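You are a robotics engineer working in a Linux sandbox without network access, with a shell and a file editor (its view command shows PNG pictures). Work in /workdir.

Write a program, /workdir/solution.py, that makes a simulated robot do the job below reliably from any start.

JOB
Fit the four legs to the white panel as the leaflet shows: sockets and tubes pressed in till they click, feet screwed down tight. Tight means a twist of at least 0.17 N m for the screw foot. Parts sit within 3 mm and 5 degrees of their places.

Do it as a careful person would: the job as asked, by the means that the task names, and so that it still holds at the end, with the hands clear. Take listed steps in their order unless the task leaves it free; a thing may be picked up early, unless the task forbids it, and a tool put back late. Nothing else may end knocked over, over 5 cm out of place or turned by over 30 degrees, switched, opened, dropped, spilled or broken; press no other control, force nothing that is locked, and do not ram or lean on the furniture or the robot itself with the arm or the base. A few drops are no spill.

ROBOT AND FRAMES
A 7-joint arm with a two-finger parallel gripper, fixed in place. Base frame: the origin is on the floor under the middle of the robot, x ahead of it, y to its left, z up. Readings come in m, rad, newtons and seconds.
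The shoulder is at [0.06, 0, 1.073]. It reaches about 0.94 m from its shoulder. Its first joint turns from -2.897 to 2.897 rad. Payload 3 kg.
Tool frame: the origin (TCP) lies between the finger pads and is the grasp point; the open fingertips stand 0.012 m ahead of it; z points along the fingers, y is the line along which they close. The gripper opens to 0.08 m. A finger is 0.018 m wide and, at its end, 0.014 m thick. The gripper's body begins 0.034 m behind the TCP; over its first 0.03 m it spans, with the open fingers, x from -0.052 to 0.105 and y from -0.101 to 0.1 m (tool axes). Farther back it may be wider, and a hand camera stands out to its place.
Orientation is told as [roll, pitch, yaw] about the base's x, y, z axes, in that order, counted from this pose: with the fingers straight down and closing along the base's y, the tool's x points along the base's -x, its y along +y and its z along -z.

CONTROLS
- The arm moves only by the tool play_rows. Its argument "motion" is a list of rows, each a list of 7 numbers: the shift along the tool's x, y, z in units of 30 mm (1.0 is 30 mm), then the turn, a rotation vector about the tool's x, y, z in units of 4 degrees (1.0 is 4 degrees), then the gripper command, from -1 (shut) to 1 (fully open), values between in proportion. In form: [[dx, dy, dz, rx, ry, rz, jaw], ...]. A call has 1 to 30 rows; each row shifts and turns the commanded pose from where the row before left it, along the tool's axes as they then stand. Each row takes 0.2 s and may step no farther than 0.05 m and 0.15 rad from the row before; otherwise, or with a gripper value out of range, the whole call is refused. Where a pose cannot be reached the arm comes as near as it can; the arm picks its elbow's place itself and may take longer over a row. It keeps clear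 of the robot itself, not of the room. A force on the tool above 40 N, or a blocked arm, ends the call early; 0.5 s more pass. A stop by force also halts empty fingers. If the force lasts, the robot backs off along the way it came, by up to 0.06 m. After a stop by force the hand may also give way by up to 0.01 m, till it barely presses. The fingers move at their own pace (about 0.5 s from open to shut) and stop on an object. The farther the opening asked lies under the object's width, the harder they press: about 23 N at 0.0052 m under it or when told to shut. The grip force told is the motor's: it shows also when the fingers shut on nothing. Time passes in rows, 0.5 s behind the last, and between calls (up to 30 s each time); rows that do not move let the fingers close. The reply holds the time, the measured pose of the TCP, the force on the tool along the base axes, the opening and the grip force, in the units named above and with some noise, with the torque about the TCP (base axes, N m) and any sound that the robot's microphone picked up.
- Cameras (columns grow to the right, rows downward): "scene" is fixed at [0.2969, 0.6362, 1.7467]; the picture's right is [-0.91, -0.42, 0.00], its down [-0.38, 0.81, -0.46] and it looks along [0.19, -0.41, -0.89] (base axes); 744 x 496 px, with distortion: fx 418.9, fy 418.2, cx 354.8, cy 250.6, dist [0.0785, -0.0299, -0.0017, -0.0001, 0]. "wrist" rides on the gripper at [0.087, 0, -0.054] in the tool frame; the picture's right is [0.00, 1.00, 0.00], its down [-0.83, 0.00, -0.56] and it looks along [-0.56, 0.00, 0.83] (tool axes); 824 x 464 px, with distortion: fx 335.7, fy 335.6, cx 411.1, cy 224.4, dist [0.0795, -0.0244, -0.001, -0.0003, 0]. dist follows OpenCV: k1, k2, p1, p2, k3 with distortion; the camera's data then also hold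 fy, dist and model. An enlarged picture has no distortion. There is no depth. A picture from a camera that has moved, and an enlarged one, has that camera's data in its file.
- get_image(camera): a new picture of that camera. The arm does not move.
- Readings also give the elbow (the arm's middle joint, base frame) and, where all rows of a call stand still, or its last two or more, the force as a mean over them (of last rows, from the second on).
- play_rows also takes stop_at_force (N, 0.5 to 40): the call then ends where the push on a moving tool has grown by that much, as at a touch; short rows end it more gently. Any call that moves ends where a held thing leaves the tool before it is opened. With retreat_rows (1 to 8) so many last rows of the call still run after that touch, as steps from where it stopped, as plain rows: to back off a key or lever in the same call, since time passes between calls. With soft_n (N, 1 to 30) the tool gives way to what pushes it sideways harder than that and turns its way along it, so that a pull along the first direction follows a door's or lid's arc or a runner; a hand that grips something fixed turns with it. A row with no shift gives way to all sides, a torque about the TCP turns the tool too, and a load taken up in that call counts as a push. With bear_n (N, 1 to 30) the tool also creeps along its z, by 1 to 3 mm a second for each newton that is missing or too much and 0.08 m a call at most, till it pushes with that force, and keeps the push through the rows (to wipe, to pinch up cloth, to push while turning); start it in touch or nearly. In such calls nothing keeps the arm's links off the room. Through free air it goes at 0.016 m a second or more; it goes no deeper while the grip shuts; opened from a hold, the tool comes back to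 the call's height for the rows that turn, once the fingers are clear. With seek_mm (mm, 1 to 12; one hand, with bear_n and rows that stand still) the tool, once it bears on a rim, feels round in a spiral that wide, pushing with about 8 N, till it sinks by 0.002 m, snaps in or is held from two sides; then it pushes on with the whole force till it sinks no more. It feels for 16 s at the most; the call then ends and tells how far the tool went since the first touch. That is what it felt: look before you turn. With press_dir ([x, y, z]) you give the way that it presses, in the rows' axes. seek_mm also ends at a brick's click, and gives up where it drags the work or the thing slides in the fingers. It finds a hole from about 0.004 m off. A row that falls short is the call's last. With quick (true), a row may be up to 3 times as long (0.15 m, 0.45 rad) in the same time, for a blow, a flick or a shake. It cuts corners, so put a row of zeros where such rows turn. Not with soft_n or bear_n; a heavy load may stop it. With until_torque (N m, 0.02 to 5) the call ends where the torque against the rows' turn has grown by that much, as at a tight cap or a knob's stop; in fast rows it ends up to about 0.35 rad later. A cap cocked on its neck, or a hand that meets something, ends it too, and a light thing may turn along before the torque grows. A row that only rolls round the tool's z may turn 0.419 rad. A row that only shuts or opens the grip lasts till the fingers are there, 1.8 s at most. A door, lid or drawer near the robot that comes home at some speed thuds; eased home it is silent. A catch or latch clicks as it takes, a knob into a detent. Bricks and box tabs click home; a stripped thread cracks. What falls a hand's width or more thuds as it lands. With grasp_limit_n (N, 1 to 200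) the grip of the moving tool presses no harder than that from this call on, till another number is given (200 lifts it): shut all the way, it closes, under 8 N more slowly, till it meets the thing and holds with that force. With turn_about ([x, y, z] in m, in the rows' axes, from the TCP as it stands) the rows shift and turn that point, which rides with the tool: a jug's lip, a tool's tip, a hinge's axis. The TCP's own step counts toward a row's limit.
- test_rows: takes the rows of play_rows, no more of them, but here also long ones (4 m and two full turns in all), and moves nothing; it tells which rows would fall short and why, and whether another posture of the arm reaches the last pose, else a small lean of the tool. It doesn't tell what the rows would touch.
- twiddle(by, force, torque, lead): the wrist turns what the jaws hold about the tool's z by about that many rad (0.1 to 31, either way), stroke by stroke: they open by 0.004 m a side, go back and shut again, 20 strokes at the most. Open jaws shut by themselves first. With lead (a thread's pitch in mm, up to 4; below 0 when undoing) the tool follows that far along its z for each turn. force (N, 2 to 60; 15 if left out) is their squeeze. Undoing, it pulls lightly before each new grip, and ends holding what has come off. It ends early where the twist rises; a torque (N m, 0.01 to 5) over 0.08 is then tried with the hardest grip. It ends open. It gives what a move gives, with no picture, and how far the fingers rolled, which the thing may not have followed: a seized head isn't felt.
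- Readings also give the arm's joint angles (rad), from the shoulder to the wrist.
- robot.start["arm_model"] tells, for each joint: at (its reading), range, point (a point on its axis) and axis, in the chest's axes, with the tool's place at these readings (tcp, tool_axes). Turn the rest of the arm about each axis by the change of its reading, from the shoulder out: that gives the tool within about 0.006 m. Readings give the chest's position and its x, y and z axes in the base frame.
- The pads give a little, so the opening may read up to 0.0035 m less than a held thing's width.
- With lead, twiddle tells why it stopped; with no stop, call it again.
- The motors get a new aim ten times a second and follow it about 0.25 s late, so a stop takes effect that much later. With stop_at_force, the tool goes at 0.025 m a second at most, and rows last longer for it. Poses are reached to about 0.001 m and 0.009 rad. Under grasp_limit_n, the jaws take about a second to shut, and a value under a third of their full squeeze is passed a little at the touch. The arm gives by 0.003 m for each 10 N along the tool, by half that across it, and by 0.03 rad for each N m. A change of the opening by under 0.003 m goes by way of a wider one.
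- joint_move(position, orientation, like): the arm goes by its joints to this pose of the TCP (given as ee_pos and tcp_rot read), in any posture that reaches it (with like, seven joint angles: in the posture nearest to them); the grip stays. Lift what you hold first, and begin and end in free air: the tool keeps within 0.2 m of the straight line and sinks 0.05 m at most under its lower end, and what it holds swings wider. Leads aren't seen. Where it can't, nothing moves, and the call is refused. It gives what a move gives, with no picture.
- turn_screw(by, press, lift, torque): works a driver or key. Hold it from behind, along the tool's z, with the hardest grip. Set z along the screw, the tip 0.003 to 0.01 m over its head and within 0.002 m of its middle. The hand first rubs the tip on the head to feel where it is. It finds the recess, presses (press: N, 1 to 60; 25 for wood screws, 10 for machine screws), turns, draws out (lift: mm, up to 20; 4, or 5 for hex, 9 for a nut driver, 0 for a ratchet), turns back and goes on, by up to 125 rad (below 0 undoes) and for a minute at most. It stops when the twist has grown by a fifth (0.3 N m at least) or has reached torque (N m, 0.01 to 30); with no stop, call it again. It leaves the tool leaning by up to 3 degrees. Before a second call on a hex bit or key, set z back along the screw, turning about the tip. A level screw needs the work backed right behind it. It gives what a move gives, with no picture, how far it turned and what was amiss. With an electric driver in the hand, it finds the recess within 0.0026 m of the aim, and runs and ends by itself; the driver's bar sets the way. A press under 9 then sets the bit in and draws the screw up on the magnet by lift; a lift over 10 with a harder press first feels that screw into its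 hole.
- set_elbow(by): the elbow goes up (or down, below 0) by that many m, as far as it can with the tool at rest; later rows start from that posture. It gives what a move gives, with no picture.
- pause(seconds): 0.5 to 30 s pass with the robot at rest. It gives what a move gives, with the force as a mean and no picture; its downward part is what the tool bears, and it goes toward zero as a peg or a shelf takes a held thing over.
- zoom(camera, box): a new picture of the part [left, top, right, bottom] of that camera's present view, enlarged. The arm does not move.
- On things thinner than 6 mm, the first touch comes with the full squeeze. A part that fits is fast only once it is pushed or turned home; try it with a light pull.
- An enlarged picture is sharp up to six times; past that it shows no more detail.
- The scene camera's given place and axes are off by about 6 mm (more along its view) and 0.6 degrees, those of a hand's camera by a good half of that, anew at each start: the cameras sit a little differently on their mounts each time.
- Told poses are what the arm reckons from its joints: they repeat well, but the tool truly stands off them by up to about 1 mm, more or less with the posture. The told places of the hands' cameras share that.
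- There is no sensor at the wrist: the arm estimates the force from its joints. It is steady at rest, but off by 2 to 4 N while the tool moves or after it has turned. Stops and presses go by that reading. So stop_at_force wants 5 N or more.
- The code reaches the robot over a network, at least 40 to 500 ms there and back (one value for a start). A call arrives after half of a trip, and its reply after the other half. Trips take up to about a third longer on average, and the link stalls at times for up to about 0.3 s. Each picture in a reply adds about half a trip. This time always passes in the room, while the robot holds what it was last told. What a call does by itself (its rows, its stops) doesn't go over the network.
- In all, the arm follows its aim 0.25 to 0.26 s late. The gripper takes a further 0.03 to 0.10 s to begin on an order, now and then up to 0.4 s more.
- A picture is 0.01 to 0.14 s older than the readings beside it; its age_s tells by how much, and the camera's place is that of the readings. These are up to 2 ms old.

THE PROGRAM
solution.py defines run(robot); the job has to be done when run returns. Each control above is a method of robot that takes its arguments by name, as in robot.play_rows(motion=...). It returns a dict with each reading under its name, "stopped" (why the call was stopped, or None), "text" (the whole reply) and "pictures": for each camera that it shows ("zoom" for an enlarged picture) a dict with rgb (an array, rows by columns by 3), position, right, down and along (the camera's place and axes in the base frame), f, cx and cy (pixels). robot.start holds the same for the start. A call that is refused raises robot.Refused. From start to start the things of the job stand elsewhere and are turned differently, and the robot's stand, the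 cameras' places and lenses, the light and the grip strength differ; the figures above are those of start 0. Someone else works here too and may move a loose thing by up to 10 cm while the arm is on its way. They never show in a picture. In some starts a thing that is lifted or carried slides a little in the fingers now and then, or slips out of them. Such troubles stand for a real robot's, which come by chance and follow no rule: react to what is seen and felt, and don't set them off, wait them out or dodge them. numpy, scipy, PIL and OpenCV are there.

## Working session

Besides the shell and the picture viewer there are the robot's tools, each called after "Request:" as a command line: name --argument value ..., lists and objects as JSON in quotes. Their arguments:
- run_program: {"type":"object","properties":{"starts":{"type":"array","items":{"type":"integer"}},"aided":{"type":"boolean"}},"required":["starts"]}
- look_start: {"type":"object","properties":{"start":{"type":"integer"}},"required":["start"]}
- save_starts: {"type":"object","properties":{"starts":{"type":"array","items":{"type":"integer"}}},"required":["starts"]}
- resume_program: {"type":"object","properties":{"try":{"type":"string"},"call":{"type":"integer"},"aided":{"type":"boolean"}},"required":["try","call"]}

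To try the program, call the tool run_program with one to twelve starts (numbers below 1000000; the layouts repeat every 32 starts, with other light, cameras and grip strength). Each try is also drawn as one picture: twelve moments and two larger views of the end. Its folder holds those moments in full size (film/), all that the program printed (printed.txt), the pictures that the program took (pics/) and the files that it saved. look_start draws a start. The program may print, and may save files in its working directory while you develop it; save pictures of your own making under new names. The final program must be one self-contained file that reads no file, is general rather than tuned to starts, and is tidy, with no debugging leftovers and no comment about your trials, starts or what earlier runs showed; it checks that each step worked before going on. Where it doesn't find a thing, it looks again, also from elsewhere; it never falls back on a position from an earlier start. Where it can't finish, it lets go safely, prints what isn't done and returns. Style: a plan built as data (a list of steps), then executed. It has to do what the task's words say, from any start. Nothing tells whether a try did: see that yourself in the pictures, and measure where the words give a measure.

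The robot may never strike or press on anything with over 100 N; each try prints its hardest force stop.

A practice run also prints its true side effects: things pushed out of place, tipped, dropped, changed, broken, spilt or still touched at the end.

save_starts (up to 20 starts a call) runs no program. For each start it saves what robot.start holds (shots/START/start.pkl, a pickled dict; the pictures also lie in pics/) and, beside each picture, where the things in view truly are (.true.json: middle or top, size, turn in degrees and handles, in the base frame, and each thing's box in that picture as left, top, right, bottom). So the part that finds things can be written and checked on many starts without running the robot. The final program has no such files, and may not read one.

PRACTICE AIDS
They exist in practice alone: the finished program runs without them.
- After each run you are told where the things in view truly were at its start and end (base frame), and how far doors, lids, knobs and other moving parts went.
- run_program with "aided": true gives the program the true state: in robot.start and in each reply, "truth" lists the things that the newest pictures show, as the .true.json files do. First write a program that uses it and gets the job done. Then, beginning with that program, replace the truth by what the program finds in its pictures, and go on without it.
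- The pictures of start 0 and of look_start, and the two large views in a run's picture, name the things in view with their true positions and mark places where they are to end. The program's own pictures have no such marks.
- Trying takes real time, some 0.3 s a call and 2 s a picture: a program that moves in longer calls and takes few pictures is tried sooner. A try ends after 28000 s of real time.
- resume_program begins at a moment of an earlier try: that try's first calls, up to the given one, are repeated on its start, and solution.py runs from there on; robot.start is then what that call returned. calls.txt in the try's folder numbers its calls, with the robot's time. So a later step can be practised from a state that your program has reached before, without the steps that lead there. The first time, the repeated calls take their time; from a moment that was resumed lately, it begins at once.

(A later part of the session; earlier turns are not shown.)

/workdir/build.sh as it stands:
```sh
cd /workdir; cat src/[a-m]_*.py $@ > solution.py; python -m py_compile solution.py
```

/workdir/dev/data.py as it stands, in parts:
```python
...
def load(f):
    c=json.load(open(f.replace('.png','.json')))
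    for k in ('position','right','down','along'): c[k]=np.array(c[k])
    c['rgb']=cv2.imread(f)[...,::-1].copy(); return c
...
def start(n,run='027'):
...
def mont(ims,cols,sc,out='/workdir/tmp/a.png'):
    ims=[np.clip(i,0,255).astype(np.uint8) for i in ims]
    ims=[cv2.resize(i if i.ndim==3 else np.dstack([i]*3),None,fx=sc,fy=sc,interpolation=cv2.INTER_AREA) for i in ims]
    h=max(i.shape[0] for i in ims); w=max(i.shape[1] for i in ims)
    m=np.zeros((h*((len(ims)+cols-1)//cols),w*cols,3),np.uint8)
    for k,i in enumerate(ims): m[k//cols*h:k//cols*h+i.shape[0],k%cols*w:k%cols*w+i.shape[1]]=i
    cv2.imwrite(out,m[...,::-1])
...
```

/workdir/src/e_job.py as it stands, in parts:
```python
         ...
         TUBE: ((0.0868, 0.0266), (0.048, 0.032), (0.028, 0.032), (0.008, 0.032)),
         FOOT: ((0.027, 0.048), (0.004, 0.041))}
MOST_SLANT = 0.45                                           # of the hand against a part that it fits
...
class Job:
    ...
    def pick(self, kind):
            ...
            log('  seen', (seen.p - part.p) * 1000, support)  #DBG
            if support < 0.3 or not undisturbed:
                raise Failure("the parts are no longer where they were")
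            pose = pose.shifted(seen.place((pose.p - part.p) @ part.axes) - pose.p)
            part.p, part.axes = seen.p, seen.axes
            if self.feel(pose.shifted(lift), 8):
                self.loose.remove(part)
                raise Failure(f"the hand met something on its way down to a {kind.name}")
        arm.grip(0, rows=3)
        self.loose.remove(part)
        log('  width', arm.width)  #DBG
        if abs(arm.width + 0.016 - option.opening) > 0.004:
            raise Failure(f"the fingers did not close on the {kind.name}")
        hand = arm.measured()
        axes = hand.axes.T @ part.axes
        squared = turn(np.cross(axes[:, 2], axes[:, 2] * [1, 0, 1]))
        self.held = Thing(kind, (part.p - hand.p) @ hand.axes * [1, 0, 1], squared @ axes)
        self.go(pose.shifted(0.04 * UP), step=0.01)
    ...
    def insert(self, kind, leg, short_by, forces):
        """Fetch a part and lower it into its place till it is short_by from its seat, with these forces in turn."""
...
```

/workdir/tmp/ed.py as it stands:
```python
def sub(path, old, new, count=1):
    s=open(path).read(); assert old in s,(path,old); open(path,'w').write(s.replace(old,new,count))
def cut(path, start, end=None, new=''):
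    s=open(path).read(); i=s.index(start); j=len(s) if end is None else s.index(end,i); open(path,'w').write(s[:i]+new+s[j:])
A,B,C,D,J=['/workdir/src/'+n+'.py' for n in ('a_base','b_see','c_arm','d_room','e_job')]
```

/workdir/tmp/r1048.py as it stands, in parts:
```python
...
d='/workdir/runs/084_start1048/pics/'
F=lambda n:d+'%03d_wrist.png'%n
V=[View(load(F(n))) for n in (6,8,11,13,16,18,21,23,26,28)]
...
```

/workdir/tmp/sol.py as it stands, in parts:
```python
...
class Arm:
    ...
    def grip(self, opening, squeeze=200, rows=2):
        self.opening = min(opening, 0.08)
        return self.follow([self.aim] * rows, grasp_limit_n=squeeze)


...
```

Request:
run_program --starts '[1049,1050,1051,1052,1053,1054,1055,1056,1057,1058,1059,1060]' --aided false

```text
start 1049: the program ran to its end; ended at 1070 s after 575 calls; force stops 0; side effects: none; picture: runs/085_start1049/film.png
truly, at the start (base frame, m): leg socket middle [0.76, 0.369, 0.758], turned 65.0 degrees; leg tube middle [0.645, -0.429, 0.784], turned -114.0 degrees; screw foot middle [0.624, -0.238, 0.756], turned -47.0 degrees; leg socket middle [0.466, 0.597, 0.758], turned 70.0 degrees; leg tube middle [0.412, -0.148, 0.784], turned 133.0 degrees; screw foot middle [0.584, -0.326, 0.756], turned -146.0 degrees; leg socket middle [0.636, 0.35, 0.758], turned -73.0 degrees; leg tube middle [0.629, -0.154, 0.784], turned 68.0 degrees; screw foot middle [0.408, 0.032, 0.756], turned 20.0 degrees; leg socket middle [0.481, 0.491, 0.758], turned -22.0 degrees; leg tube middle [0.528, -0.124, 0.784], turned 130.0 degrees; screw foot middle [0.777, -0.319, 0.756], turned -168.0 degrees; bottom panel middle [0.596, 0.1, 0.749], turned -90.0 degrees
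truly, at the end (base frame, m): leg socket middle [0.516, 0.228, 0.766], turned -1.0 degrees; leg tube middle [0.516, 0.228, 0.807], turned -122.0 degrees; screw foot middle [0.676, 0.228, 0.851], turned -88.0 degrees; leg socket middle [0.676, -0.028, 0.766], turned 89.0 degrees; leg tube middle [0.516, -0.028, 0.807], turned -164.0 degrees; screw foot middle [0.516, 0.228, 0.851], turned -174.0 degrees; leg socket middle [0.516, -0.028, 0.766], turned 179.0 degrees; leg tube middle [0.676, 0.228, 0.807], turned 9.0 degrees; screw foot middle [0.516, -0.028, 0.851], turned 65.0 degrees; leg socket middle [0.676, 0.228, 0.766], turned 89.0 degrees; leg tube middle [0.676, -0.028, 0.807], turned -114.0 degrees; screw foot middle [0.676, -0.028, 0.851], turned -47.0 degrees; bottom panel middle [0.596, 0.1, 0.749], turned -90.0 degrees
All four legs are fitted. Joints that sprang and were pressed home again: 4

start 1050: the program ran to its end; ended at 1144 s after 572 calls; force stops 0; side effects: none; picture: runs/085_start1050/film.png
truly, at the start (base frame, m): leg socket middle [0.6, 0.379, 0.758], turned 109.0 degrees; leg tube middle [0.74, -0.268, 0.784], turned 81.0 degrees; screw foot middle [0.429, -0.236, 0.756], turned -61.0 degrees; leg socket middle [0.497, 0.404, 0.758], turned 100.0 degrees; leg tube middle [0.721, -0.194, 0.784], turned -143.0 degrees; screw foot middle [0.47, -0.361, 0.756], turned 177.0 degrees; leg socket middle [0.448, 0.553, 0.758], turned 26.0 degrees; leg tube middle [0.624, -0.353, 0.784], turned 128.0 degrees; screw foot middle [0.615, -0.167, 0.756], turned 130.0 degrees; leg socket middle [0.567, 0.53, 0.758], turned 59.0 degrees; leg tube middle [0.459, -0.151, 0.784], turned -172.0 degrees; screw foot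 middle [0.525, -0.265, 0.756], turned -29.0 degrees; bottom panel middle [0.596, 0.1, 0.749], turned -90.0 degrees
truly, at the end (base frame, m): leg socket middle [0.516, -0.028, 0.766], turned 89.0 degrees; leg tube middle [0.516, 0.228, 0.807], turned 60.0 degrees; screw foot middle [0.516, -0.028, 0.851], turned 12.0 degrees; leg socket middle [0.516, 0.228, 0.766], turned 89.0 degrees; leg tube middle [0.676, -0.028, 0.807], turned -22.0 degrees; screw foot middle [0.516, 0.228, 0.851], turned 165.0 degrees; leg socket middle [0.676, 0.228, 0.766], turned 179.0 degrees; leg tube middle [0.676, 0.228, 0.807], turned 92.0 degrees; screw foot middle [0.676, 0.228, 0.851], turned 71.0 degrees; leg socket middle [0.676, -0.028, 0.766], turned 89.0 degrees; leg tube middle [0.516, -0.028, 0.807], turned -104.0 degrees; screw foot middle [0.676, -0.028, 0.851], turned 117.0 degrees; bottom panel middle [0.596, 0.1, 0.749], turned -90.0 degrees
All four legs are fitted. Joints that sprang and were pressed home again: 4

start 1051: the program ran to its end; ended at 1231 s after 629 calls; force stops 0; side effects: none; picture: runs/085_start1051/film.png
truly, at the start (base frame, m): leg socket middle [0.433, 0.416, 0.758], turned -34.0 degrees; leg tube middle [0.621, -0.283, 0.784], turned 68.0 degrees; screw foot middle [0.419, -0.101, 0.756], turned -19.0 degrees; leg socket middle [0.528, 0.349, 0.758], turned -72.0 degrees; leg tube middle [0.869, -0.377, 0.784], turned 83.0 degrees; screw foot middle [0.531, -0.337, 0.756], turned 99.0 degrees; leg socket middle [0.459, 0.257, 0.758], turned -106.0 degrees; leg tube middle [0.847, -0.233, 0.784], turned -148.0 degrees; screw foot middle [0.441, -0.31, 0.756], turned -55.0 degrees; leg socket middle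 [0.656, 0.257, 0.758], turned -59.0 degrees; leg tube middle [0.73, -0.396, 0.784], turned 30.0 degrees; screw foot middle [0.428, -0.393, 0.756], turned 152.0 degrees; bottom panel middle [0.596, 0.0, 0.749], turned -90.0 degrees
truly, at the end (base frame, m): leg socket middle [0.675, -0.128, 0.766], turned -1.0 degrees; leg tube middle [0.676, 0.128, 0.807], turned 13.0 degrees; screw foot middle [0.515, -0.128, 0.851], turned 41.0 degrees; leg socket middle [0.676, 0.128, 0.766], turned 179.0 degrees; leg tube middle [0.515, -0.128, 0.807], turned 111.0 degrees; screw foot middle [0.676, 0.128, 0.851], turned 50.0 degrees; leg socket middle [0.516, 0.128, 0.766], turned 179.0 degrees; leg tube middle [0.675, -0.128, 0.807], turned -16.0 degrees; screw foot middle [0.675, -0.128, 0.851], turned 98.0 degrees; leg socket middle [0.515, -0.128, 0.766], turned -91.0 degrees; leg tube middle [0.516, 0.128, 0.807], turned 21.0 degrees; screw foot middle [0.516, 0.128, 0.851], turned 154.0 degrees; bottom panel middle [0.595, 0.0, 0.749], turned -90.0 degrees
press in socket 2: the parts are no longer where they were
All four legs are fitted. Joints that sprang and were pressed home again: 4

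start 1052: the program ran to its end; ended at 1178 s after 586 calls; force stops 0; side effects: none; picture: runs/085_start1052/film.png
truly, at the start (base frame, m): leg socket middle [0.614, 0.402, 0.758], turned -54.0 degrees; leg tube middle [0.615, -0.107, 0.784], turned -17.0 degrees; screw foot middle [0.406, -0.176, 0.756], turned 0.0 degrees; leg socket middle [0.559, 0.581, 0.758], turned -85.0 degrees; leg tube middle [0.564, -0.208, 0.784], turned 96.0 degrees; screw foot middle [0.593, -0.314, 0.756], turned -119.0 degrees; leg socket middle [0.664, 0.548, 0.758], turned -149.0 degrees; leg tube middle [0.752, -0.104, 0.784], turned 1.0 degrees; screw foot middle [0.414, -0.072, 0.756], turned 128.0 degrees; leg socket middle [0.426, 0.469, 0.758], turned -53.0 degrees; leg tube middle [0.681, -0.238, 0.784], turned 122.0 degrees; screw foot middle [0.506, -0.138, 0.756], turned -20.0 degrees
truly, at the end (base frame, m): leg socket middle [0.675, 0.022, 0.766], turned -1.0 degrees; leg tube middle [0.515, 0.022, 0.807], turned 33.0 degrees; screw foot middle [0.675, 0.022, 0.851], turned 142.0 degrees; leg socket middle [0.676, 0.278, 0.766], turned 89.0 degrees; leg tube middle [0.675, 0.022, 0.807], turned -135.0 degrees; screw foot middle [0.676, 0.278, 0.851], turned -160.0 degrees; leg socket middle [0.516, 0.278, 0.766], turned 179.0 degrees; leg tube middle [0.516, 0.278, 0.807], turned -38.0 degrees; screw foot middle [0.515, 0.022, 0.851], turned -173.0 degrees; leg socket middle [0.515, 0.022, 0.766], turned -91.0 degrees; leg tube middle [0.676, 0.278, 0.807], turned 75.0 degrees; screw foot middle [0.516, 0.278, 0.851], turned -46.0 degrees; bottom panel middle [0.596, 0.15, 0.749], turned -90.0 degrees
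press in socket 4: the parts are no longer where they were
All four legs are fitted. Joints that sprang and were pressed home again: 4

start 1053: the program ran to its end; ended at 1646 s after 769 calls; force stops 0; side effects: none; picture: runs/085_start1053/film.png
truly, at the start (base frame, m): leg socket middle [0.459, 0.368, 0.758], turned -160.0 degrees; leg tube middle [0.484, -0.318, 0.784], turned 63.0 degrees; screw foot middle [0.424, -0.209, 0.756], turned 141.0 degrees; leg socket middle [0.672, 0.435, 0.758], turned 127.0 degrees; leg tube middle [0.801, -0.322, 0.784], turned 68.0 degrees; screw foot middle [0.66, -0.368, 0.756], turned -64.0 degrees; leg socket middle [0.566, 0.318, 0.758], turned -110.0 degrees; leg tube middle [0.692, -0.183, 0.784], turned -6.0 degrees; screw foot middle [0.591, -0.451, 0.756], turned 94.0 degrees; leg socket middle [0.581, 0.401, 0.758], turned 14.0 degrees; leg tube middle [0.765, -0.155, 0.784], turned 5.0 degrees; screw foot middle [0.562, -0.211, 0.756], turned 77.0 degrees; bottom panel middle [0.546, 0.05, 0.749], turned -90.0 degrees
truly, at the end (base frame, m): leg socket middle [0.466, 0.178, 0.766], turned 179.0 degrees; leg tube middle [0.626, 0.178, 0.807], turned 37.0 degrees; screw foot middle [0.466, -0.078, 0.851], turned -135.0 degrees; leg socket middle [0.626, -0.078, 0.766], turned 179.0 degrees; leg tube middle [0.466, -0.078, 0.807], turned 164.0 degrees; screw foot middle [0.626, 0.178, 0.851], turned -96.0 degrees; leg socket middle [0.626, 0.178, 0.766], turned -1.0 degrees; leg tube middle [0.466, 0.178, 0.807], turned -42.0 degrees; screw foot middle [0.466, 0.178, 0.851], turned 95.0 degrees; leg socket middle [0.466, -0.078, 0.766], turned -1.0 degrees; leg tube middle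 [0.626, -0.078, 0.807], turned 115.0 degrees; screw foot middle [0.626, -0.078, 0.851], turned -73.0 degrees; bottom panel middle [0.546, 0.05, 0.749], turned -90.0 degrees
press in socket 3: the parts are no longer where they were
press in socket 3: the socket slipped out of the fingers
put on foot 2: the foot slipped out of the fingers
All four legs are fitted. Joints that sprang and were pressed home again: 4

start 1054: the program ran to its end; ended at 1280 s after 624 calls; force stops 0; side effects: none; picture: runs/085_start1054/film.png
truly, at the start (base frame, m): leg socket middle [0.443, 0.398, 0.758], turned -156.0 degrees; leg tube middle [0.406, -0.037, 0.784], turned -24.0 degrees; screw foot middle [0.424, -0.119, 0.756], turned 56.0 degrees; leg socket middle [0.523, 0.494, 0.758], turned -15.0 degrees; leg tube middle [0.791, -0.338, 0.784], turned -165.0 degrees; screw foot middle [0.501, -0.317, 0.756], turned -104.0 degrees; leg socket middle [0.546, 0.407, 0.758], turned 27.0 degrees; leg tube middle [0.627, -0.188, 0.784], turned -37.0 degrees; screw foot middle [0.513, -0.126, 0.756], turned -125.0 degrees; leg socket middle [0.662, 0.389, 0.758], turned -99.0 degrees; leg tube middle [0.709, -0.251, 0.784], turned -157.0 degrees; screw foot middle [0.829, -0.099, 0.756], turned 163.0 degrees; bottom panel middle [0.596, 0.15, 0.749], turned -90.0 degrees
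truly, at the end (base frame, m): leg socket middle [0.516, 0.278, 0.766], turned 89.0 degrees; leg tube middle [0.676, 0.022, 0.807], turned 101.0 degrees; screw foot middle [0.516, 0.022, 0.851], turned 113.0 degrees; leg socket middle [0.676, 0.022, 0.766], turned -1.0 degrees; leg tube middle [0.516, 0.022, 0.807], turned -76.0 degrees; screw foot middle [0.516, 0.278, 0.851], turned -115.0 degrees; leg socket middle [0.516, 0.022, 0.766], turned -1.0 degrees; leg tube middle [0.676, 0.278, 0.807], turned -91.0 degrees; screw foot middle [0.676, 0.022, 0.851], turned -3.0 degrees; leg socket middle [0.676, 0.278, 0.766], turned -1.0 degrees; leg tube middle [0.516, 0.278, 0.807], turned -174.0 degrees; screw foot middle [0.676, 0.278, 0.851], turned 98.0 degrees; bottom panel middle [0.596, 0.15, 0.749], turned -90.0 degrees
put on foot 2: the parts are no longer where they were
All four legs are fitted. Joints that sprang and were pressed home again: 5

start 1055: the program ran to its end; ended at 1148 s after 566 calls; force stops 0; side effects: none; picture: runs/085_start1055/film.png
truly, at the start (base frame, m): leg socket middle [0.426, 0.378, 0.758], turned 83.0 degrees; leg tube middle [0.374, 0.018, 0.784], turned 45.0 degrees; screw foot middle [0.352, -0.065, 0.756], turned -100.0 degrees; leg socket middle [0.463, 0.567, 0.758], turned -23.0 degrees; leg tube middle [0.658, -0.241, 0.784], turned 170.0 degrees; screw foot middle [0.527, -0.257, 0.756], turned 58.0 degrees; leg socket middle [0.36, 0.2, 0.758], turned -117.0 degrees; leg tube middle [0.73, -0.267, 0.784], turned 87.0 degrees; screw foot middle [0.465, -0.389, 0.756], turned -20.0 degrees; leg socket middle [0.576, 0.422, 0.758], turned 144.0 degrees; leg tube middle [0.623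, -0.378, 0.784], turned 156.0 degrees; screw foot middle [0.737, -0.12, 0.756], turned 8.0 degrees; bottom panel middle [0.546, 0.1, 0.749], turned -90.0 degrees
truly, at the end (base frame, m): leg socket middle [0.626, 0.228, 0.766], turned 179.0 degrees; leg tube middle [0.466, -0.028, 0.807], turned 91.0 degrees; screw foot middle [0.466, -0.028, 0.851], turned -55.0 degrees; leg socket middle [0.626, -0.028, 0.766], turned -1.0 degrees; leg tube middle [0.466, 0.228, 0.807], turned 148.0 degrees; screw foot middle [0.626, -0.028, 0.851], turned -164.0 degrees; leg socket middle [0.466, 0.228, 0.766], turned 179.0 degrees; leg tube middle [0.626, -0.028, 0.807], turned -136.0 degrees; screw foot middle [0.626, 0.228, 0.851], turned -45.0 degrees; leg socket middle [0.466, -0.028, 0.766], turned 89.0 degrees; leg tube middle [0.626, 0.228, 0.807], turned 121.0 degrees; screw foot middle [0.466, 0.228, 0.851], turned -26.0 degrees; bottom panel middle [0.546, 0.1, 0.749], turned -90.0 degrees
All four legs are fitted. Joints that sprang and were pressed home again: 4

start 1056: the program ran to its end; ended at 1312 s after 650 calls; force stops 0; side effects: none; picture: runs/085_start1056/film.png
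truly, at the start (base frame, m): leg socket middle [0.394, 0.357, 0.758], turned -14.0 degrees; leg tube middle [0.555, -0.484, 0.784], turned 91.0 degrees; screw foot middle [0.357, -0.147, 0.756], turned 36.0 degrees; leg socket middle [0.456, 0.568, 0.758], turned 165.0 degrees; leg tube middle [0.404, -0.232, 0.784], turned -44.0 degrees; screw foot middle [0.457, -0.374, 0.756], turned -13.0 degrees; leg socket middle [0.632, 0.318, 0.758], turned -81.0 degrees; leg tube middle [0.589, -0.265, 0.784], turned -87.0 degrees; screw foot middle [0.644, -0.431, 0.756], turned -23.0 degrees; leg socket middle [0.565, 0.43, 0.758], turned -77.0 degrees; leg tube middle [0.738, -0.271, 0.784], turned -23.0 degrees; screw foot middle [0.494, -0.235, 0.756], turned -125.0 degrees; bottom panel middle [0.546, 0.05, 0.749], turned -90.0 degrees; leaflet middle [0.873, 0.098, 0.873], turned -89.0 degrees
truly, at the end (base frame, m): leg socket middle [0.466, 0.178, 0.766], turned -91.0 degrees; leg tube middle [0.626, 0.178, 0.807], turned 67.0 degrees; screw foot middle [0.465, -0.078, 0.851], turned 94.0 degrees; leg socket middle [0.465, -0.078, 0.766], turned 89.0 degrees; leg tube middle [0.465, -0.078, 0.807], turned 34.0 degrees; screw foot middle [0.466, 0.178, 0.851], turned -12.0 degrees; leg socket middle [0.625, -0.078, 0.766], turned -1.0 degrees; leg tube middle [0.466, 0.178, 0.807], turned 180.0 degrees; screw foot middle [0.626, 0.178, 0.851], turned -62.0 degrees; leg socket middle [0.626, 0.178, 0.766], turned 89.0 degrees; leg tube middle [0.625, -0.078, 0.807], turned 99.0 degrees; screw foot middle [0.625, -0.078, 0.851], turned 8.0 degrees; bottom panel middle [0.546, 0.05, 0.749], turned -90.0 degrees
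press in socket 1: the socket slipped out of the fingers
press in tube 4: the tube slipped out of the fingers
All four legs are fitted. Joints that sprang and were pressed home again: 4

start 1057: the program ran to its end; ended at 1134 s after 587 calls; force stops 0; side effects: none; picture: runs/085_start1057/film.png
truly, at the start (base frame, m): leg socket middle [0.498, 0.498, 0.758], turned -14.0 degrees; leg tube middle [0.65, -0.367, 0.784], turned 4.0 degrees; screw foot middle [0.633, -0.475, 0.756], turned 21.0 degrees; leg socket middle [0.717, 0.484, 0.758], turned 97.0 degrees; leg tube middle [0.728, -0.341, 0.784], turned -26.0 degrees; screw foot middle [0.531, -0.194, 0.756], turned 174.0 degrees; leg socket middle [0.697, 0.349, 0.758], turned 83.0 degrees; leg tube middle [0.815, -0.154, 0.784], turned -96.0 degrees; screw foot middle [0.454, -0.366, 0.756], turned -67.0 degrees; leg socket middle [0.475, 0.362, 0.758], turned 152.0 degrees; leg tube middle [0.641, -0.261, 0.784], turned -145.0 degrees; screw foot middle [0.44, -0.189, 0.756], turned -14.0 degrees
truly, at the end (base frame, m): leg socket middle [0.515, -0.078, 0.766], turned -91.0 degrees; leg tube middle [0.675, -0.078, 0.807], turned 153.0 degrees; screw foot middle [0.676, 0.178, 0.851], turned -3.0 degrees; leg socket middle [0.516, 0.178, 0.766], turned -91.0 degrees; leg tube middle [0.676, 0.178, 0.807], turned -68.0 degrees; screw foot middle [0.675, -0.078, 0.851], turned -50.0 degrees; leg socket middle [0.676, 0.178, 0.766], turned -91.0 degrees; leg tube middle [0.515, -0.078, 0.807], turned -75.0 degrees; screw foot middle [0.516, 0.178, 0.851], turned -68.0 degrees; leg socket middle [0.675, -0.078, 0.766], turned 179.0 degrees; leg tube middle [0.516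, 0.178, 0.807], turned -169.0 degrees; screw foot middle [0.515, -0.078, 0.851], turned 109.0 degrees; bottom panel middle [0.596, 0.05, 0.749], turned -90.0 degrees
All four legs are fitted. Joints that sprang and were pressed home again: 4

start 1058: the program ran to its end; ended at 1510 s after 763 calls; force stops 1, the hardest at 40 N; side effects: none; picture: runs/085_start1058/film.png
truly, at the start (base frame, m): leg socket middle [0.441, 0.519, 0.758], turned -76.0 degrees; leg tube middle [0.614, -0.197, 0.784], turned -176.0 degrees; screw foot middle [0.489, -0.107, 0.756], turned -18.0 degrees; leg socket middle [0.737, 0.41, 0.758], turned 172.0 degrees; leg tube middle [0.702, -0.11, 0.784], turned 11.0 degrees; screw foot middle [0.409, -0.016, 0.756], turned -142.0 degrees; leg socket middle [0.628, 0.449, 0.758], turned -173.0 degrees; leg tube middle [0.43, -0.217, 0.784], turned -61.0 degrees; screw foot middle [0.605, -0.346, 0.756], turned 93.0 degrees; leg socket middle [0.599, 0.533, 0.758], turned 177.0 degrees; leg tube middle [0.728, -0.246, 0.784], turned 168.0 degrees; screw foot middle [0.51, -0.245, 0.756], turned 66.0 degrees
truly, at the end (base frame, m): leg socket middle [0.675, 0.022, 0.766], turned -1.0 degrees; leg tube middle [0.675, 0.022, 0.807], turned -40.0 degrees; screw foot middle [0.675, 0.022, 0.851], turned 138.0 degrees; leg socket middle [0.516, 0.278, 0.766], turned 179.0 degrees; leg tube middle [0.516, 0.278, 0.807], turned -64.0 degrees; screw foot middle [0.515, 0.022, 0.851], turned -97.0 degrees; leg socket middle [0.676, 0.278, 0.766], turned -1.0 degrees; leg tube middle [0.515, 0.022, 0.807], turned 11.0 degrees; screw foot middle [0.676, 0.278, 0.851], turned -103.0 degrees; leg socket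 middle [0.515, 0.022, 0.766], turned 89.0 degrees; leg tube middle [0.676, 0.278, 0.807], turned 122.0 degrees; screw foot middle [0.516, 0.278, 0.851], turned 45.0 degrees; bottom panel middle [0.595, 0.15, 0.749], turned -90.0 degrees
press in socket 1: the parts are no longer where they were
press in tube 4: the tube slipped out of the fingers
put on foot 1: the foot slipped out of the fingers
All four legs are fitted. Joints that sprang and were pressed home again: 4

start 1059: the program ran to its end; ended at 1142 s after 589 calls; force stops 0; side effects: none; picture: runs/085_start1059/film.png
truly, at the start (base frame, m): leg socket middle [0.504, 0.302, 0.758], turned -93.0 degrees; leg tube middle [0.856, -0.165, 0.784], turned 177.0 degrees; screw foot middle [0.513, -0.318, 0.756], turned 22.0 degrees; leg socket middle [0.533, 0.472, 0.758], turned -53.0 degrees; leg tube middle [0.825, -0.255, 0.784], turned 158.0 degrees; screw foot middle [0.647, -0.391, 0.756], turned -82.0 degrees; leg socket middle [0.76, 0.264, 0.758], turned 152.0 degrees; leg tube middle [0.561, -0.401, 0.784], turned -92.0 degrees; screw foot middle [0.609, -0.28, 0.756], turned -163.0 degrees; leg socket middle [0.653, 0.312, 0.758], turned -146.0 degrees; leg tube middle [0.569, -0.489, 0.784], turned 25.0 degrees; screw foot middle [0.76, -0.367, 0.756], turned -163.0 degrees
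truly, at the end (base frame, m): leg socket middle [0.566, 0.128, 0.766], turned -91.0 degrees; leg tube middle [0.726, -0.128, 0.807], turned -59.0 degrees; screw foot middle [0.726, -0.128, 0.851], turned 171.0 degrees; leg socket middle [0.566, -0.128, 0.766], turned -91.0 degrees; leg tube middle [0.566, -0.128, 0.807], turned -146.0 degrees; screw foot middle [0.726, 0.128, 0.851], turned -135.0 degrees; leg socket middle [0.726, 0.128, 0.766], turned -1.0 degrees; leg tube middle [0.726, 0.128, 0.807], turned -147.0 degrees; screw foot middle [0.566, 0.128, 0.851], turned 179.0 degrees; leg socket middle [0.726, -0.128, 0.766], turned -91.0 degrees; leg tube middle [0.566, 0.128, 0.807], turned 19.0 degrees; screw foot middle [0.566, -0.128, 0.851], turned -95.0 degrees; bottom panel middle [0.646, 0.0, 0.749], turned -90.0 degrees
All four legs are fitted. Joints that sprang and were pressed home again: 4

start 1060: the program ran to its end; ended at 1200 s after 635 calls; force stops 0; side effects: none; picture: runs/085_start1060/film.png
truly, at the start (base frame, m): leg socket middle [0.407, 0.268, 0.758], turned 172.0 degrees; leg tube middle [0.766, -0.272, 0.784], turned -159.0 degrees; screw foot middle [0.415, -0.028, 0.756], turned -55.0 degrees; leg socket middle [0.671, 0.383, 0.758], turned -178.0 degrees; leg tube middle [0.497, -0.473, 0.784], turned -99.0 degrees; screw foot middle [0.662, -0.457, 0.756], turned 58.0 degrees; leg socket middle [0.524, 0.389, 0.758], turned -51.0 degrees; leg tube middle [0.661, -0.182, 0.784], turned 13.0 degrees; screw foot middle [0.773, -0.037, 0.756], turned -174.0 degrees; leg socket middle [0.676, 0.308, 0.758], turned -92.0 degrees; leg tube middle [0.415, -0.342, 0.784], turned -101.0 degrees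; screw foot middle [0.689, -0.356, 0.756], turned -56.0 degrees
truly, at the end (base frame, m): leg socket middle [0.517, 0.179, 0.766], turned 179.0 degrees; leg tube middle [0.517, 0.179, 0.807], turned 173.0 degrees; screw foot middle [0.516, -0.077, 0.851], turned -1.0 degrees; leg socket middle [0.516, -0.077, 0.766], turned 89.0 degrees; leg tube middle [0.516, -0.077, 0.807], turned -13.0 degrees; screw foot middle [0.517, 0.179, 0.851], turned 54.0 degrees; leg socket middle [0.676, -0.078, 0.766], turned 179.0 degrees; leg tube middle [0.676, -0.078, 0.807], turned 145.0 degrees; screw foot middle [0.676, -0.078, 0.851], turned -44.0 degrees; leg socket middle [0.677, 0.178, 0.766], turned 179.0 degrees; leg tube middle [0.677, 0.178, 0.807], turned -126.0 degrees; screw foot middle [0.677, 0.178, 0.851], turned -99.0 degrees; bottom panel middle [0.596, 0.05, 0.749], turned -90.0 degrees
press in socket 3: the socket slipped out of the fingers
All four legs are fitted. Joints that sprang and were pressed home again: 4
```

```bash
cd /workdir && d=runs/085_start1058; awk 'NF>4' $d/calls.txt | head -20; ls $d/pics | grep wrist.png | sed 's/_wrist.png//' | tr '\n' ' '; echo; awk '{print $1,$2,$4}' $d/calls.txt | grep get_image | awk '{printf "%d:%s@%s ", NR, $1, $2}'
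```

```text
000 004 006 009 011 014 016 019 021 024 026 029 034 037 048 058 061 072 082 084 094 096 099 101 103 106 111 115 120 125 127 137 146 148 156 165 167 176 197 199 212 214 216 219 221 223 227 232 236 240 243 250 270 273 281 301 304 311 331 333 346 348 350 352 354 356 361 365 369 373 376 392 396 400 404 406 421 425 430 434 436 444 453 455 463 472 474 482 490 492 500 815 817 819 821 823 825 
1:3@5.3 2:5@8.7 3:7@11.2 4:9@14.2 5:11@17.1 6:13@19.6 7:15@22.4 8:17@25.1 9:19@28.8 10:21@33.8 11:23@36.9 12:27@50.5 13:29@53.7 14:37@71.4 15:45@87.8 16:47@91.0 17:55@110.5 18:63@127.6 19:65@130.8 20:73@144.2 21:75@146.8 22:77@149.7 23:79@152.7 24:81@155.2 25:83@157.9 26:87@167.4 27:91@173.2 28:95@181.5 29:99@203.8 30:101@207.0 31:109@225.2 32:117@243.3 33:119@246.5 34:126@258.6 35:134@276.6 36:136@279.8 37:144@299.2 38:163@328.5 39:165@331.7 40:177@354.6 41:179@357.1 42:181@360.0 43:183@362.9 44:185@365.4 45:187@368.9 46:191@377.6 47:195@383.2 48:199@391.4 49:203@399.3 50:205@402.6 51:212@413.4 52:231@444.1 53:233@447.3 54:241@464.0 55:260@495.0 56:262@498.1 57:269@511.8 58:288@543.3 59:290@546.5 60:302@571.4 61:304@573.9 62:306@576.8 63:308@579.8 64:310@582.3 65:312@585.0 66:316@593.4 67:320@598.9 68:324@607.1 69:328@621.0 70:330@624.1 71:345@662.8 72:349@668.5 73:353@676.9 74:357@687.1 75:359@690.2 76:373@718.9 77:377@724.6 78:381@733.0 79:385@743.2 80:387@746.4 81:395@763.8 82:403@780.5 83:405@783.7 84:413@802.9 85:421@818.1 86:423@821.2 87:431@839.5 88:439@854.9 89:441@858.0 90:448@870.1 91:753@1496.3 92:755@1498.8 93:757@1501.8 94:759@1504.7 95:761@1507.2 96:763@1510.0 
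```

View /workdir/runs/085_start1058/film.png

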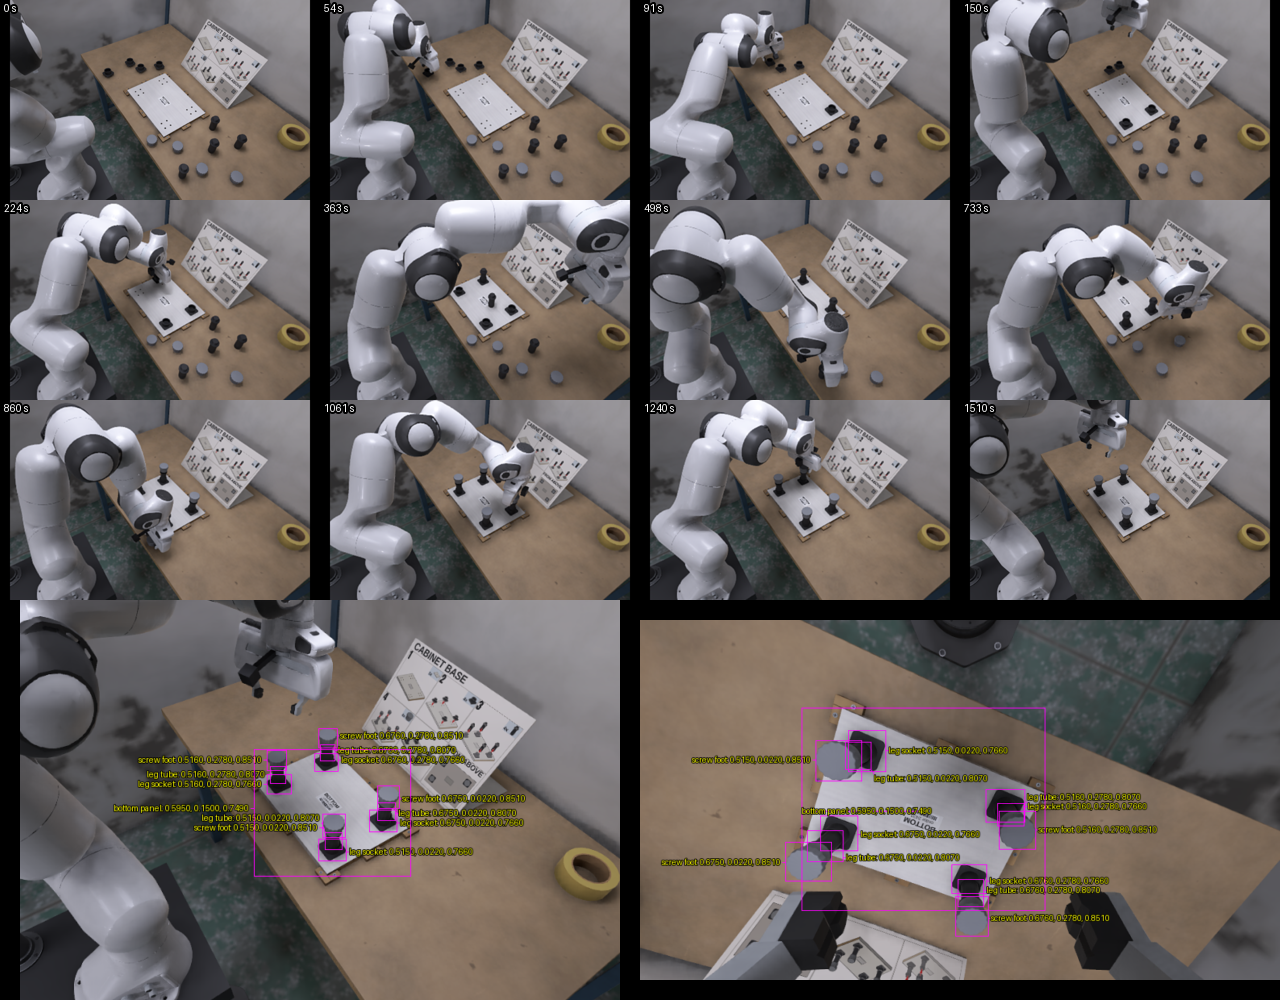

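```bash
cd /workdir && awk '{printf "%s:%s(%.1f) ", $1, substr($4,1,5), $2-p; p=$2}' runs/085_start1058/calls.txt | tr ' ' '\n' | sed -n '160,232p;286,400p' | tr '\n' ' '
cat > solution.py <<'E'
def run(robot):
    print(robot.start["text"][:900])
E
```

```text
160:play_(4.3) 161:joint(1.0) 162:play_(1.0) 163:get_i(0.2) 164:play_(3.0) 165:get_i(0.2) 166:play_(2.0) 167:play_(1.4) 168:play_(1.5) 169:play_(6.5) 170:play_(1.2) 171:play_(1.5) 172:play_(2.5) 173:joint(0.9) 174:play_(1.0) 175:play_(1.5) 176:play_(2.7) 177:get_i(0.2) 178:play_(2.3) 179:get_i(0.2) 180:play_(2.7) 181:get_i(0.2) 182:play_(2.8) 183:get_i(0.1) 184:play_(2.4) 185:get_i(0.1) 186:play_(3.4) 187:get_i(0.1) 188:play_(6.5) 189:joint(1.0) 190:play_(1.0) 191:get_i(0.2) 192:play_(3.2) 193:joint(1.2) 194:play_(1.1) 195:get_i(0.1) 196:play_(5.5) 197:joint(1.5) 198:play_(1.0) 199:get_i(0.2) 200:play_(5.5) 201:joint(1.2) 202:play_(1.0) 203:get_i(0.2) 204:play_(3.1) 205:get_i(0.2) 206:play_(2.0) 207:play_(1.5) 208:play_(1.5) 209:play_(3.7) 210:joint(0.8) 211:play_(1.1) 212:get_i(0.2) 213:play_(2.5) 214:play_(4.1) 215:play_(1.3) 216:play_(1.5) 217:play_(1.0) 218:joint(0.9) 219:play_(1.1) 220:play_(1.9) 221:play_(1.0) 222:play_(1.3) 223:play_(1.3) 224:play_(1.2) 225:play_(1.3) 226:play_(1.3) 227:play_(1.4) 228:play_(5.1) 229:joint(1.3) 230:play_(1.1) 231:get_i(0.1) 232:play_(3.0) 286:joint(1.5) 287:play_(1.0) 288:get_i(0.2) 289:play_(3.0) 290:get_i(0.2) 291:play_(2.0) 292:play_(1.4) 293:play_(1.5) 294:play_(7.0) 295:play_(1.3) 296:play_(2.2) 297:play_(2.7) 298:joint(1.2) 299:play_(1.1) 300:play_(1.5) 301:play_(2.8) 302:get_i(0.2) 303:play_(2.3) 304:get_i(0.2) 305:play_(2.8) 306:get_i(0.1) 307:play_(2.8) 308:get_i(0.2) 309:play_(2.3) 310:get_i(0.2) 311:play_(2.6) 312:get_i(0.1) 313:play_(6.0) 314:joint(1.1) 315:play_(1.1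) 316:get_i(0.2) 317:play_(3.2) 318:joint(1.1) 319:play_(1.1) 320:get_i(0.1) 321:play_(5.5) 322:joint(1.5) 323:play_(1.1) 324:get_i(0.1) 325:play_(11.4) 326:joint(1.2) 327:play_(1.1) 328:get_i(0.2) 329:play_(3.0) 330:get_i(0.1) 331:play_(2.0) 332:play_(1.0) 333:play_(1.4) 334:play_(8.1) 335:play_(5.5) 336:joint(1.7) 337:play_(1.0) 338:play_(2.5) 339:play_(3.3) 340:play_(1.2) 341:play_(1.5) 342:play_(6.5) 343:joint(1.8) 344:play_(1.1) 345:get_i(0.1) 346:play_(3.2) 347:joint(1.3) 348:play_(1.0) 349:get_i(0.2) 350:play_(5.4) 351:joint(1.7) 352:play_(1.1) 353:get_i(0.2) 354:play_(7.6) 355:joint(1.3) 356:play_(1.1) 357:get_i(0.2) 358:play_(3.0) 359:get_i(0.1) 360:play_(2.1) 361:play_(1.4) 362:play_(1.5) 363:play_(6.9) 364:joint(1.0) 365:play_(1.1) 366:play_(2.4) 367:play_(3.7) 368:play_(1.2) 369:play_(1.5) 370:play_(3.7) 371:joint(1.0) 372:play_(1.1) 373:get_i(0.1) 374:play_(3.2) 375:joint(1.3) 376:play_(1.0) 377:get_i(0.2) 378:play_(5.4) 379:joint(1.8) 380:play_(1.0) 381:get_i(0.2) 382:play_(7.6) 383:joint(1.4) 384:play_(1.0) 385:get_i(0.2) 386:play_(3.0) 387:get_i(0.2) 388:play_(2.0) 389:play_(1.4) 390:play_(1.5) 391:play_(6.8) 392:play_(3.6) 393:joint(0.9) 394:play_(1.1) 395:get_i(0.1) 396:play_(2.6) 397:play_(2.5) 398:play_(1.3) 399:play_(1.4) 400:play_(6.5) 
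```

Request:
resume_program --try "085_start1058" --call 326

```text
start 1058: the program ran to its end; ended at 620 s after 0 calls; force stops 0; side effects: none; picture: runs/086_start1058/film.png
truly, at the start (base frame, m): leg socket middle [0.441, 0.519, 0.758], turned -76.0 degrees; leg tube middle [0.614, -0.197, 0.784], turned -176.0 degrees; screw foot middle [0.489, -0.107, 0.756], turned -18.0 degrees; leg socket middle [0.737, 0.41, 0.758], turned 172.0 degrees; leg tube middle [0.702, -0.11, 0.784], turned 11.0 degrees; screw foot middle [0.409, -0.016, 0.756], turned -142.0 degrees; leg socket middle [0.628, 0.449, 0.758], turned -173.0 degrees; leg tube middle [0.43, -0.217, 0.784], turned -61.0 degrees; screw foot middle [0.605, -0.346, 0.756], turned 93.0 degrees; leg socket middle [0.599, 0.533, 0.758], turned 177.0 degrees; leg tube middle [0.728, -0.246, 0.784], turned 168.0 degrees; screw foot middle [0.51, -0.245, 0.756], turned 66.0 degrees
truly, at the end (base frame, m): leg socket middle [0.675, 0.022, 0.766], turned 0.0 degrees; leg tube middle [0.675, 0.022, 0.807], turned -38.0 degrees; screw foot middle [0.489, -0.107, 0.756], turned -18.0 degrees; screw foot middle [0.409, -0.016, 0.756], turned -142.0 degrees; leg socket middle [0.675, 0.278, 0.766], turned 0.0 degrees; leg tube middle [0.515, 0.022, 0.807], turned 12.0 degrees; screw foot middle [0.592, -0.095, 0.756], turned 36.0 degrees; leg socket middle [0.515, 0.022, 0.766], turned 90.0 degrees; screw foot middle [0.51, -0.245, 0.756], turned 66.0 degrees; bottom panel middle [0.595, 0.15, 0.749], turned -90.0 degrees; leaflet middle [0.953, 0.141, 0.873], turned -93.0 degrees
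t: 619.7
ee_pos: [0.5914, -0.0953, 0.8478]
tcp_rot: [-0.001, 0.942, -0.768]
wrist_force: [2.0, -0.6, -2.2]
moment: [-0.56, 0.55, -0.12]
width: 0.0571
grip_force: 0.1
joint angles: [-0.321, 0.815, 0.0, 1.48, 0.361, 1.73, 0.335]
elbow: [0.3319, -0.09, 1.2289]
chest position: [0.0, -0.0, 1.073]
chest axes: [[1.0, 0.0, 0.0], [0.0, 1.0, 0.0], [0.0, 0.0, 1.0]]
```

Request:
resume_program --try "085_start1058" --call 331

```text
start 1058: the program ran to its end; ended at 626 s after 0 calls; force stops 0; side effects: none; picture: runs/087_start1058/film.png
truly, at the start (base frame, m): leg socket middle [0.441, 0.519, 0.758], turned -76.0 degrees; leg tube middle [0.614, -0.197, 0.784], turned -176.0 degrees; screw foot middle [0.489, -0.107, 0.756], turned -18.0 degrees; leg socket middle [0.737, 0.41, 0.758], turned 172.0 degrees; leg tube middle [0.702, -0.11, 0.784], turned 11.0 degrees; screw foot middle [0.409, -0.016, 0.756], turned -142.0 degrees; leg socket middle [0.628, 0.449, 0.758], turned -173.0 degrees; leg tube middle [0.43, -0.217, 0.784], turned -61.0 degrees; screw foot middle [0.605, -0.346, 0.756], turned 93.0 degrees; leg socket middle [0.599, 0.533, 0.758], turned 177.0 degrees; leg tube middle [0.728, -0.246, 0.784], turned 168.0 degrees; screw foot middle [0.51, -0.245, 0.756], turned 66.0 degrees
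truly, at the end (base frame, m): leg socket middle [0.675, 0.022, 0.766], turned 0.0 degrees; screw foot middle [0.489, -0.107, 0.756], turned -18.0 degrees; screw foot middle [0.409, -0.016, 0.756], turned -142.0 degrees; leg tube middle [0.515, 0.022, 0.807], turned 12.0 degrees; screw foot middle [0.592, -0.095, 0.756], turned 36.0 degrees; leg socket middle [0.515, 0.022, 0.766], turned 90.0 degrees; leg tube middle [0.675, 0.278, 0.807], turned 122.0 degrees; screw foot middle [0.51, -0.245, 0.756], turned 66.0 degrees; bottom panel middle [0.595, 0.15, 0.749], turned -90.0 degrees; leaflet middle [0.953, 0.141, 0.873], turned -93.0 degrees; tape roll middle [0.961, -0.35, 0.764], turned -65.0 degrees
t: 626.1
ee_pos: [0.5923, -0.0952, 0.7683]
tcp_rot: [-0.001, 0.944, -0.768]
wrist_force: [-0.6, 0.9, -1.1]
moment: [0.14, 0.03, 0.15]
width: 0.0571
grip_force: 0.1
joint angles: [-0.318, 0.976, 0.002, 1.412, 0.36, 1.641, 0.304]
elbow: [0.3529, -0.096, 1.1819]
joints allow a turn about the tool's z of: [1.92, -4.538]
chest position: [0.0, -0.0, 1.073]
chest axes: [[1.0, 0.0, 0.0], [0.0, 1.0, 0.0], [0.0, 0.0, 1.0]]
```

Request:
resume_program --try "085_start1058" --call 332

```text
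start 1058: the program ran to its end; ended at 627 s after 0 calls; force stops 1, the hardest at 40 N; side effects: plinth foot2 is still touched; picture: runs/088_start1058/film.png
truly, at the start (base frame, m): leg socket middle [0.441, 0.519, 0.758], turned -76.0 degrees; leg tube middle [0.614, -0.197, 0.784], turned -176.0 degrees; screw foot middle [0.489, -0.107, 0.756], turned -18.0 degrees; leg socket middle [0.737, 0.41, 0.758], turned 172.0 degrees; leg tube middle [0.702, -0.11, 0.784], turned 11.0 degrees; screw foot middle [0.409, -0.016, 0.756], turned -142.0 degrees; leg socket middle [0.628, 0.449, 0.758], turned -173.0 degrees; leg tube middle [0.43, -0.217, 0.784], turned -61.0 degrees; screw foot middle [0.605, -0.346, 0.756], turned 93.0 degrees; leg socket middle [0.599, 0.533, 0.758], turned 177.0 degrees; leg tube middle [0.728, -0.246, 0.784], turned 168.0 degrees; screw foot middle [0.51, -0.245, 0.756], turned 66.0 degrees
truly, at the end (base frame, m): leg socket middle [0.675, 0.022, 0.766], turned 0.0 degrees; screw foot middle [0.489, -0.107, 0.756], turned -18.0 degrees; screw foot middle [0.409, -0.016, 0.756], turned -142.0 degrees; leg tube middle [0.515, 0.022, 0.807], turned 12.0 degrees; screw foot middle [0.591, -0.093, 0.756], turned 31.0 degrees; leg socket middle [0.515, 0.022, 0.766], turned 90.0 degrees; leg tube middle [0.675, 0.278, 0.807], turned 122.0 degrees; screw foot middle [0.51, -0.245, 0.756], turned 66.0 degrees; bottom panel middle [0.595, 0.15, 0.749], turned -90.0 degrees; leaflet middle [0.953, 0.141, 0.873], turned -93.0 degrees; tape roll middle [0.961, -0.35, 0.764], turned -65.0 degrees
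t: 627.1
ee_pos: [0.5922, -0.0945, 0.7686]
tcp_rot: [0.0, 0.944, -0.77]
wrist_force: [-1.6, 0.0, 0.3]
mean force: [2.4, -1.32, 7.38]
moment: [0.18, -0.05, 0.06]
width: 0.0391
grip_force: 25.9
joint angles: [-0.318, 0.974, 0.002, 1.415, 0.361, 1.639, 0.305]
elbow: [0.3519, -0.096, 1.182]
joints allow a turn about the tool's z of: [1.92, -4.538]
chest position: [-0.0002, 0.0001, 1.073]
chest axes: [[1.0, 0.0, 0.0002], [0.0, 1.0, -0.0001], [-0.0002, 0.0001, 1.0]]
stops so far: 1, the hardest at 40 N
stopped in row 1: the force on the tool passed its limit at 40 N (the readings are from after the stop); the commanded pose is now the measured one
```

```bash
cd /workdir && cat > tmp/r1058.py <<'E'
import sys; sys.path.insert(0,'/workdir/dev')
from data import *
d='/workdir/runs/085_start1058/pics/'
F=lambda n:d+'%03d_wrist.png'%n
if __name__=='__main__':
    mont([np.asarray(load(F(n))['rgb']) for n in (361,373,376,392,404,406)],3,0.6)
E
python tmp/r1058.py
```

```text
(no output)
```

View /workdir/tmp/a.png

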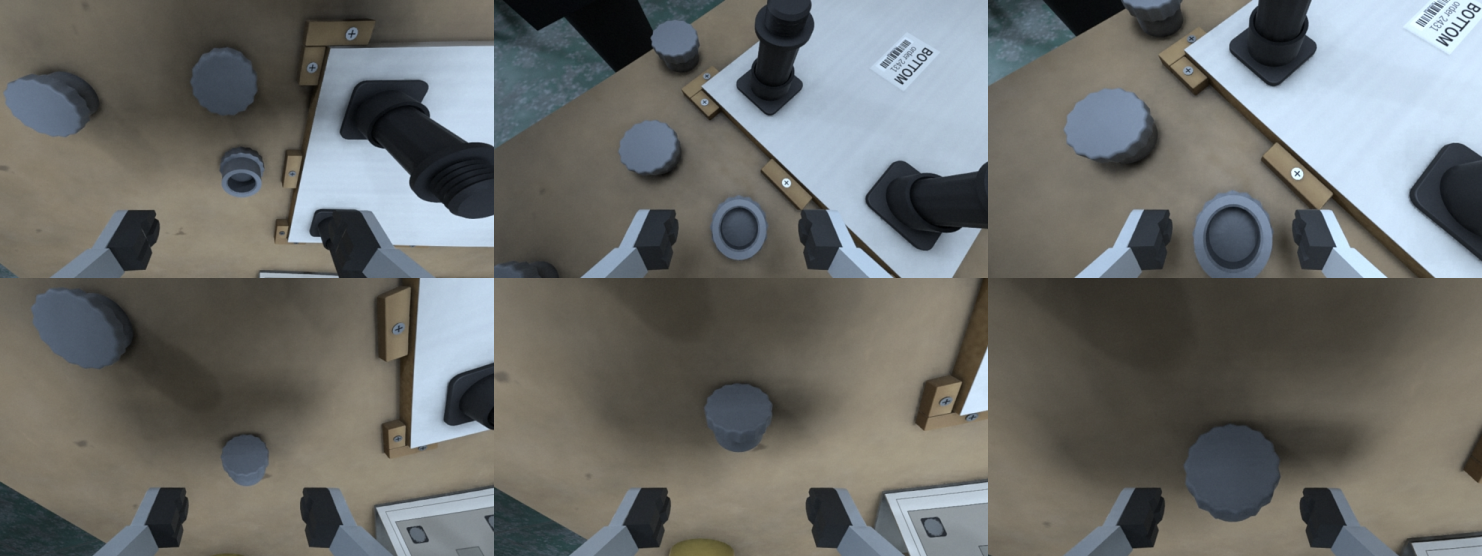

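```bash
cd /workdir && grep -h " STOP " runs/0[78]*/printed.txt | cut -c1-160 | head; cat > solution.py <<'E'
def run(robot):
    for limit, n in ((6, 5), (200, 3)):
        r = robot.play_rows(motion=[[0, 0, 0, 0, 0, 0, -1]] * n, grasp_limit_n=limit)
        print({k: r.get(k) for k in ("t", "ee_pos", "wrist_force", "mean force", "width", "grip_force", "stopped")})
E
```

```text
(no output)
```

Request:
resume_program --try "085_start1058" --call 331

```text
start 1058: the program ran to its end; ended at 630 s after 2 calls; force stops 0; side effects: plinth foot2 is still touched; picture: runs/089_start1058/film.png
truly, at the start (base frame, m): leg socket middle [0.441, 0.519, 0.758], turned -76.0 degrees; leg tube middle [0.614, -0.197, 0.784], turned -176.0 degrees; screw foot middle [0.489, -0.107, 0.756], turned -18.0 degrees; leg socket middle [0.737, 0.41, 0.758], turned 172.0 degrees; leg tube middle [0.702, -0.11, 0.784], turned 11.0 degrees; screw foot middle [0.409, -0.016, 0.756], turned -142.0 degrees; leg socket middle [0.628, 0.449, 0.758], turned -173.0 degrees; leg tube middle [0.43, -0.217, 0.784], turned -61.0 degrees; screw foot middle [0.605, -0.346, 0.756], turned 93.0 degrees; leg socket middle [0.599, 0.533, 0.758], turned 177.0 degrees; leg tube middle [0.728, -0.246, 0.784], turned 168.0 degrees; screw foot middle [0.51, -0.245, 0.756], turned 66.0 degrees
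truly, at the end (base frame, m): leg socket middle [0.675, 0.022, 0.766], turned 0.0 degrees; screw foot middle [0.489, -0.107, 0.756], turned -18.0 degrees; screw foot middle [0.409, -0.016, 0.756], turned -142.0 degrees; leg tube middle [0.515, 0.022, 0.807], turned 12.0 degrees; screw foot middle [0.592, -0.094, 0.756], turned 33.0 degrees; leg socket middle [0.515, 0.022, 0.766], turned 90.0 degrees; leg tube middle [0.675, 0.278, 0.807], turned 122.0 degrees; screw foot middle [0.51, -0.245, 0.756], turned 66.0 degrees; bottom panel middle [0.595, 0.15, 0.749], turned -90.0 degrees; leaflet middle [0.953, 0.141, 0.873], turned -93.0 degrees; tape roll middle [0.961, -0.35, 0.764], turned -65.0 degrees
{'t': 628.4, 'ee_pos': [0.5922, -0.0951, 0.7679], 'wrist_force': [-1.0, 0.6, -0.7], 'mean force': [-0.8, 0.74, -0.78], 'width': 0.0469, 'grip_force': 5.1, 'stopped': None}
{'t': 630.1, 'ee_pos': [0.5924, -0.0952, 0.7684], 'wrist_force': [-1.2, 0.2, -0.8], 'mean force': [-1.04, 0.39, -0.44], 'width': 0.0391, 'grip_force': 27.3, 'stopped': None}
```

```bash
cd /workdir && python - <<'E'
exec(open('tmp/ed.py').read())
sub(J,"FOOT: ((0.027, 0.048), (0.004, 0.041))}","FOOT: ((0.027, 0.048), (0.002, 0.041))}")
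sub(J,"        arm.grip(0, rows=3)\n        self.loose.remove(part)","        if part.tilt > 0.1:\n            arm.grip(0, squeeze=6, rows=5)\n        arm.grip(0, rows=3)\n        self.loose.remove(part)")
E
bash build.sh; diff -r src tmp/src_final1
```

```text
diff -r src/e_job.py tmp/src_final1/e_job.py
7c7
<          FOOT: ((0.027, 0.048), (0.002, 0.041))}
---
>          FOOT: ((0.027, 0.048), (0.004, 0.041))}
18c18
< ATTEMPTS = 10
---
> ATTEMPTS = 6
288c288
<             if support < 0.3 or not undisturbed:
---
>             if support < 0.4 or not undisturbed:
295,296d294
<         if part.tilt > 0.1:
<             arm.grip(0, squeeze=6, rows=5)
```

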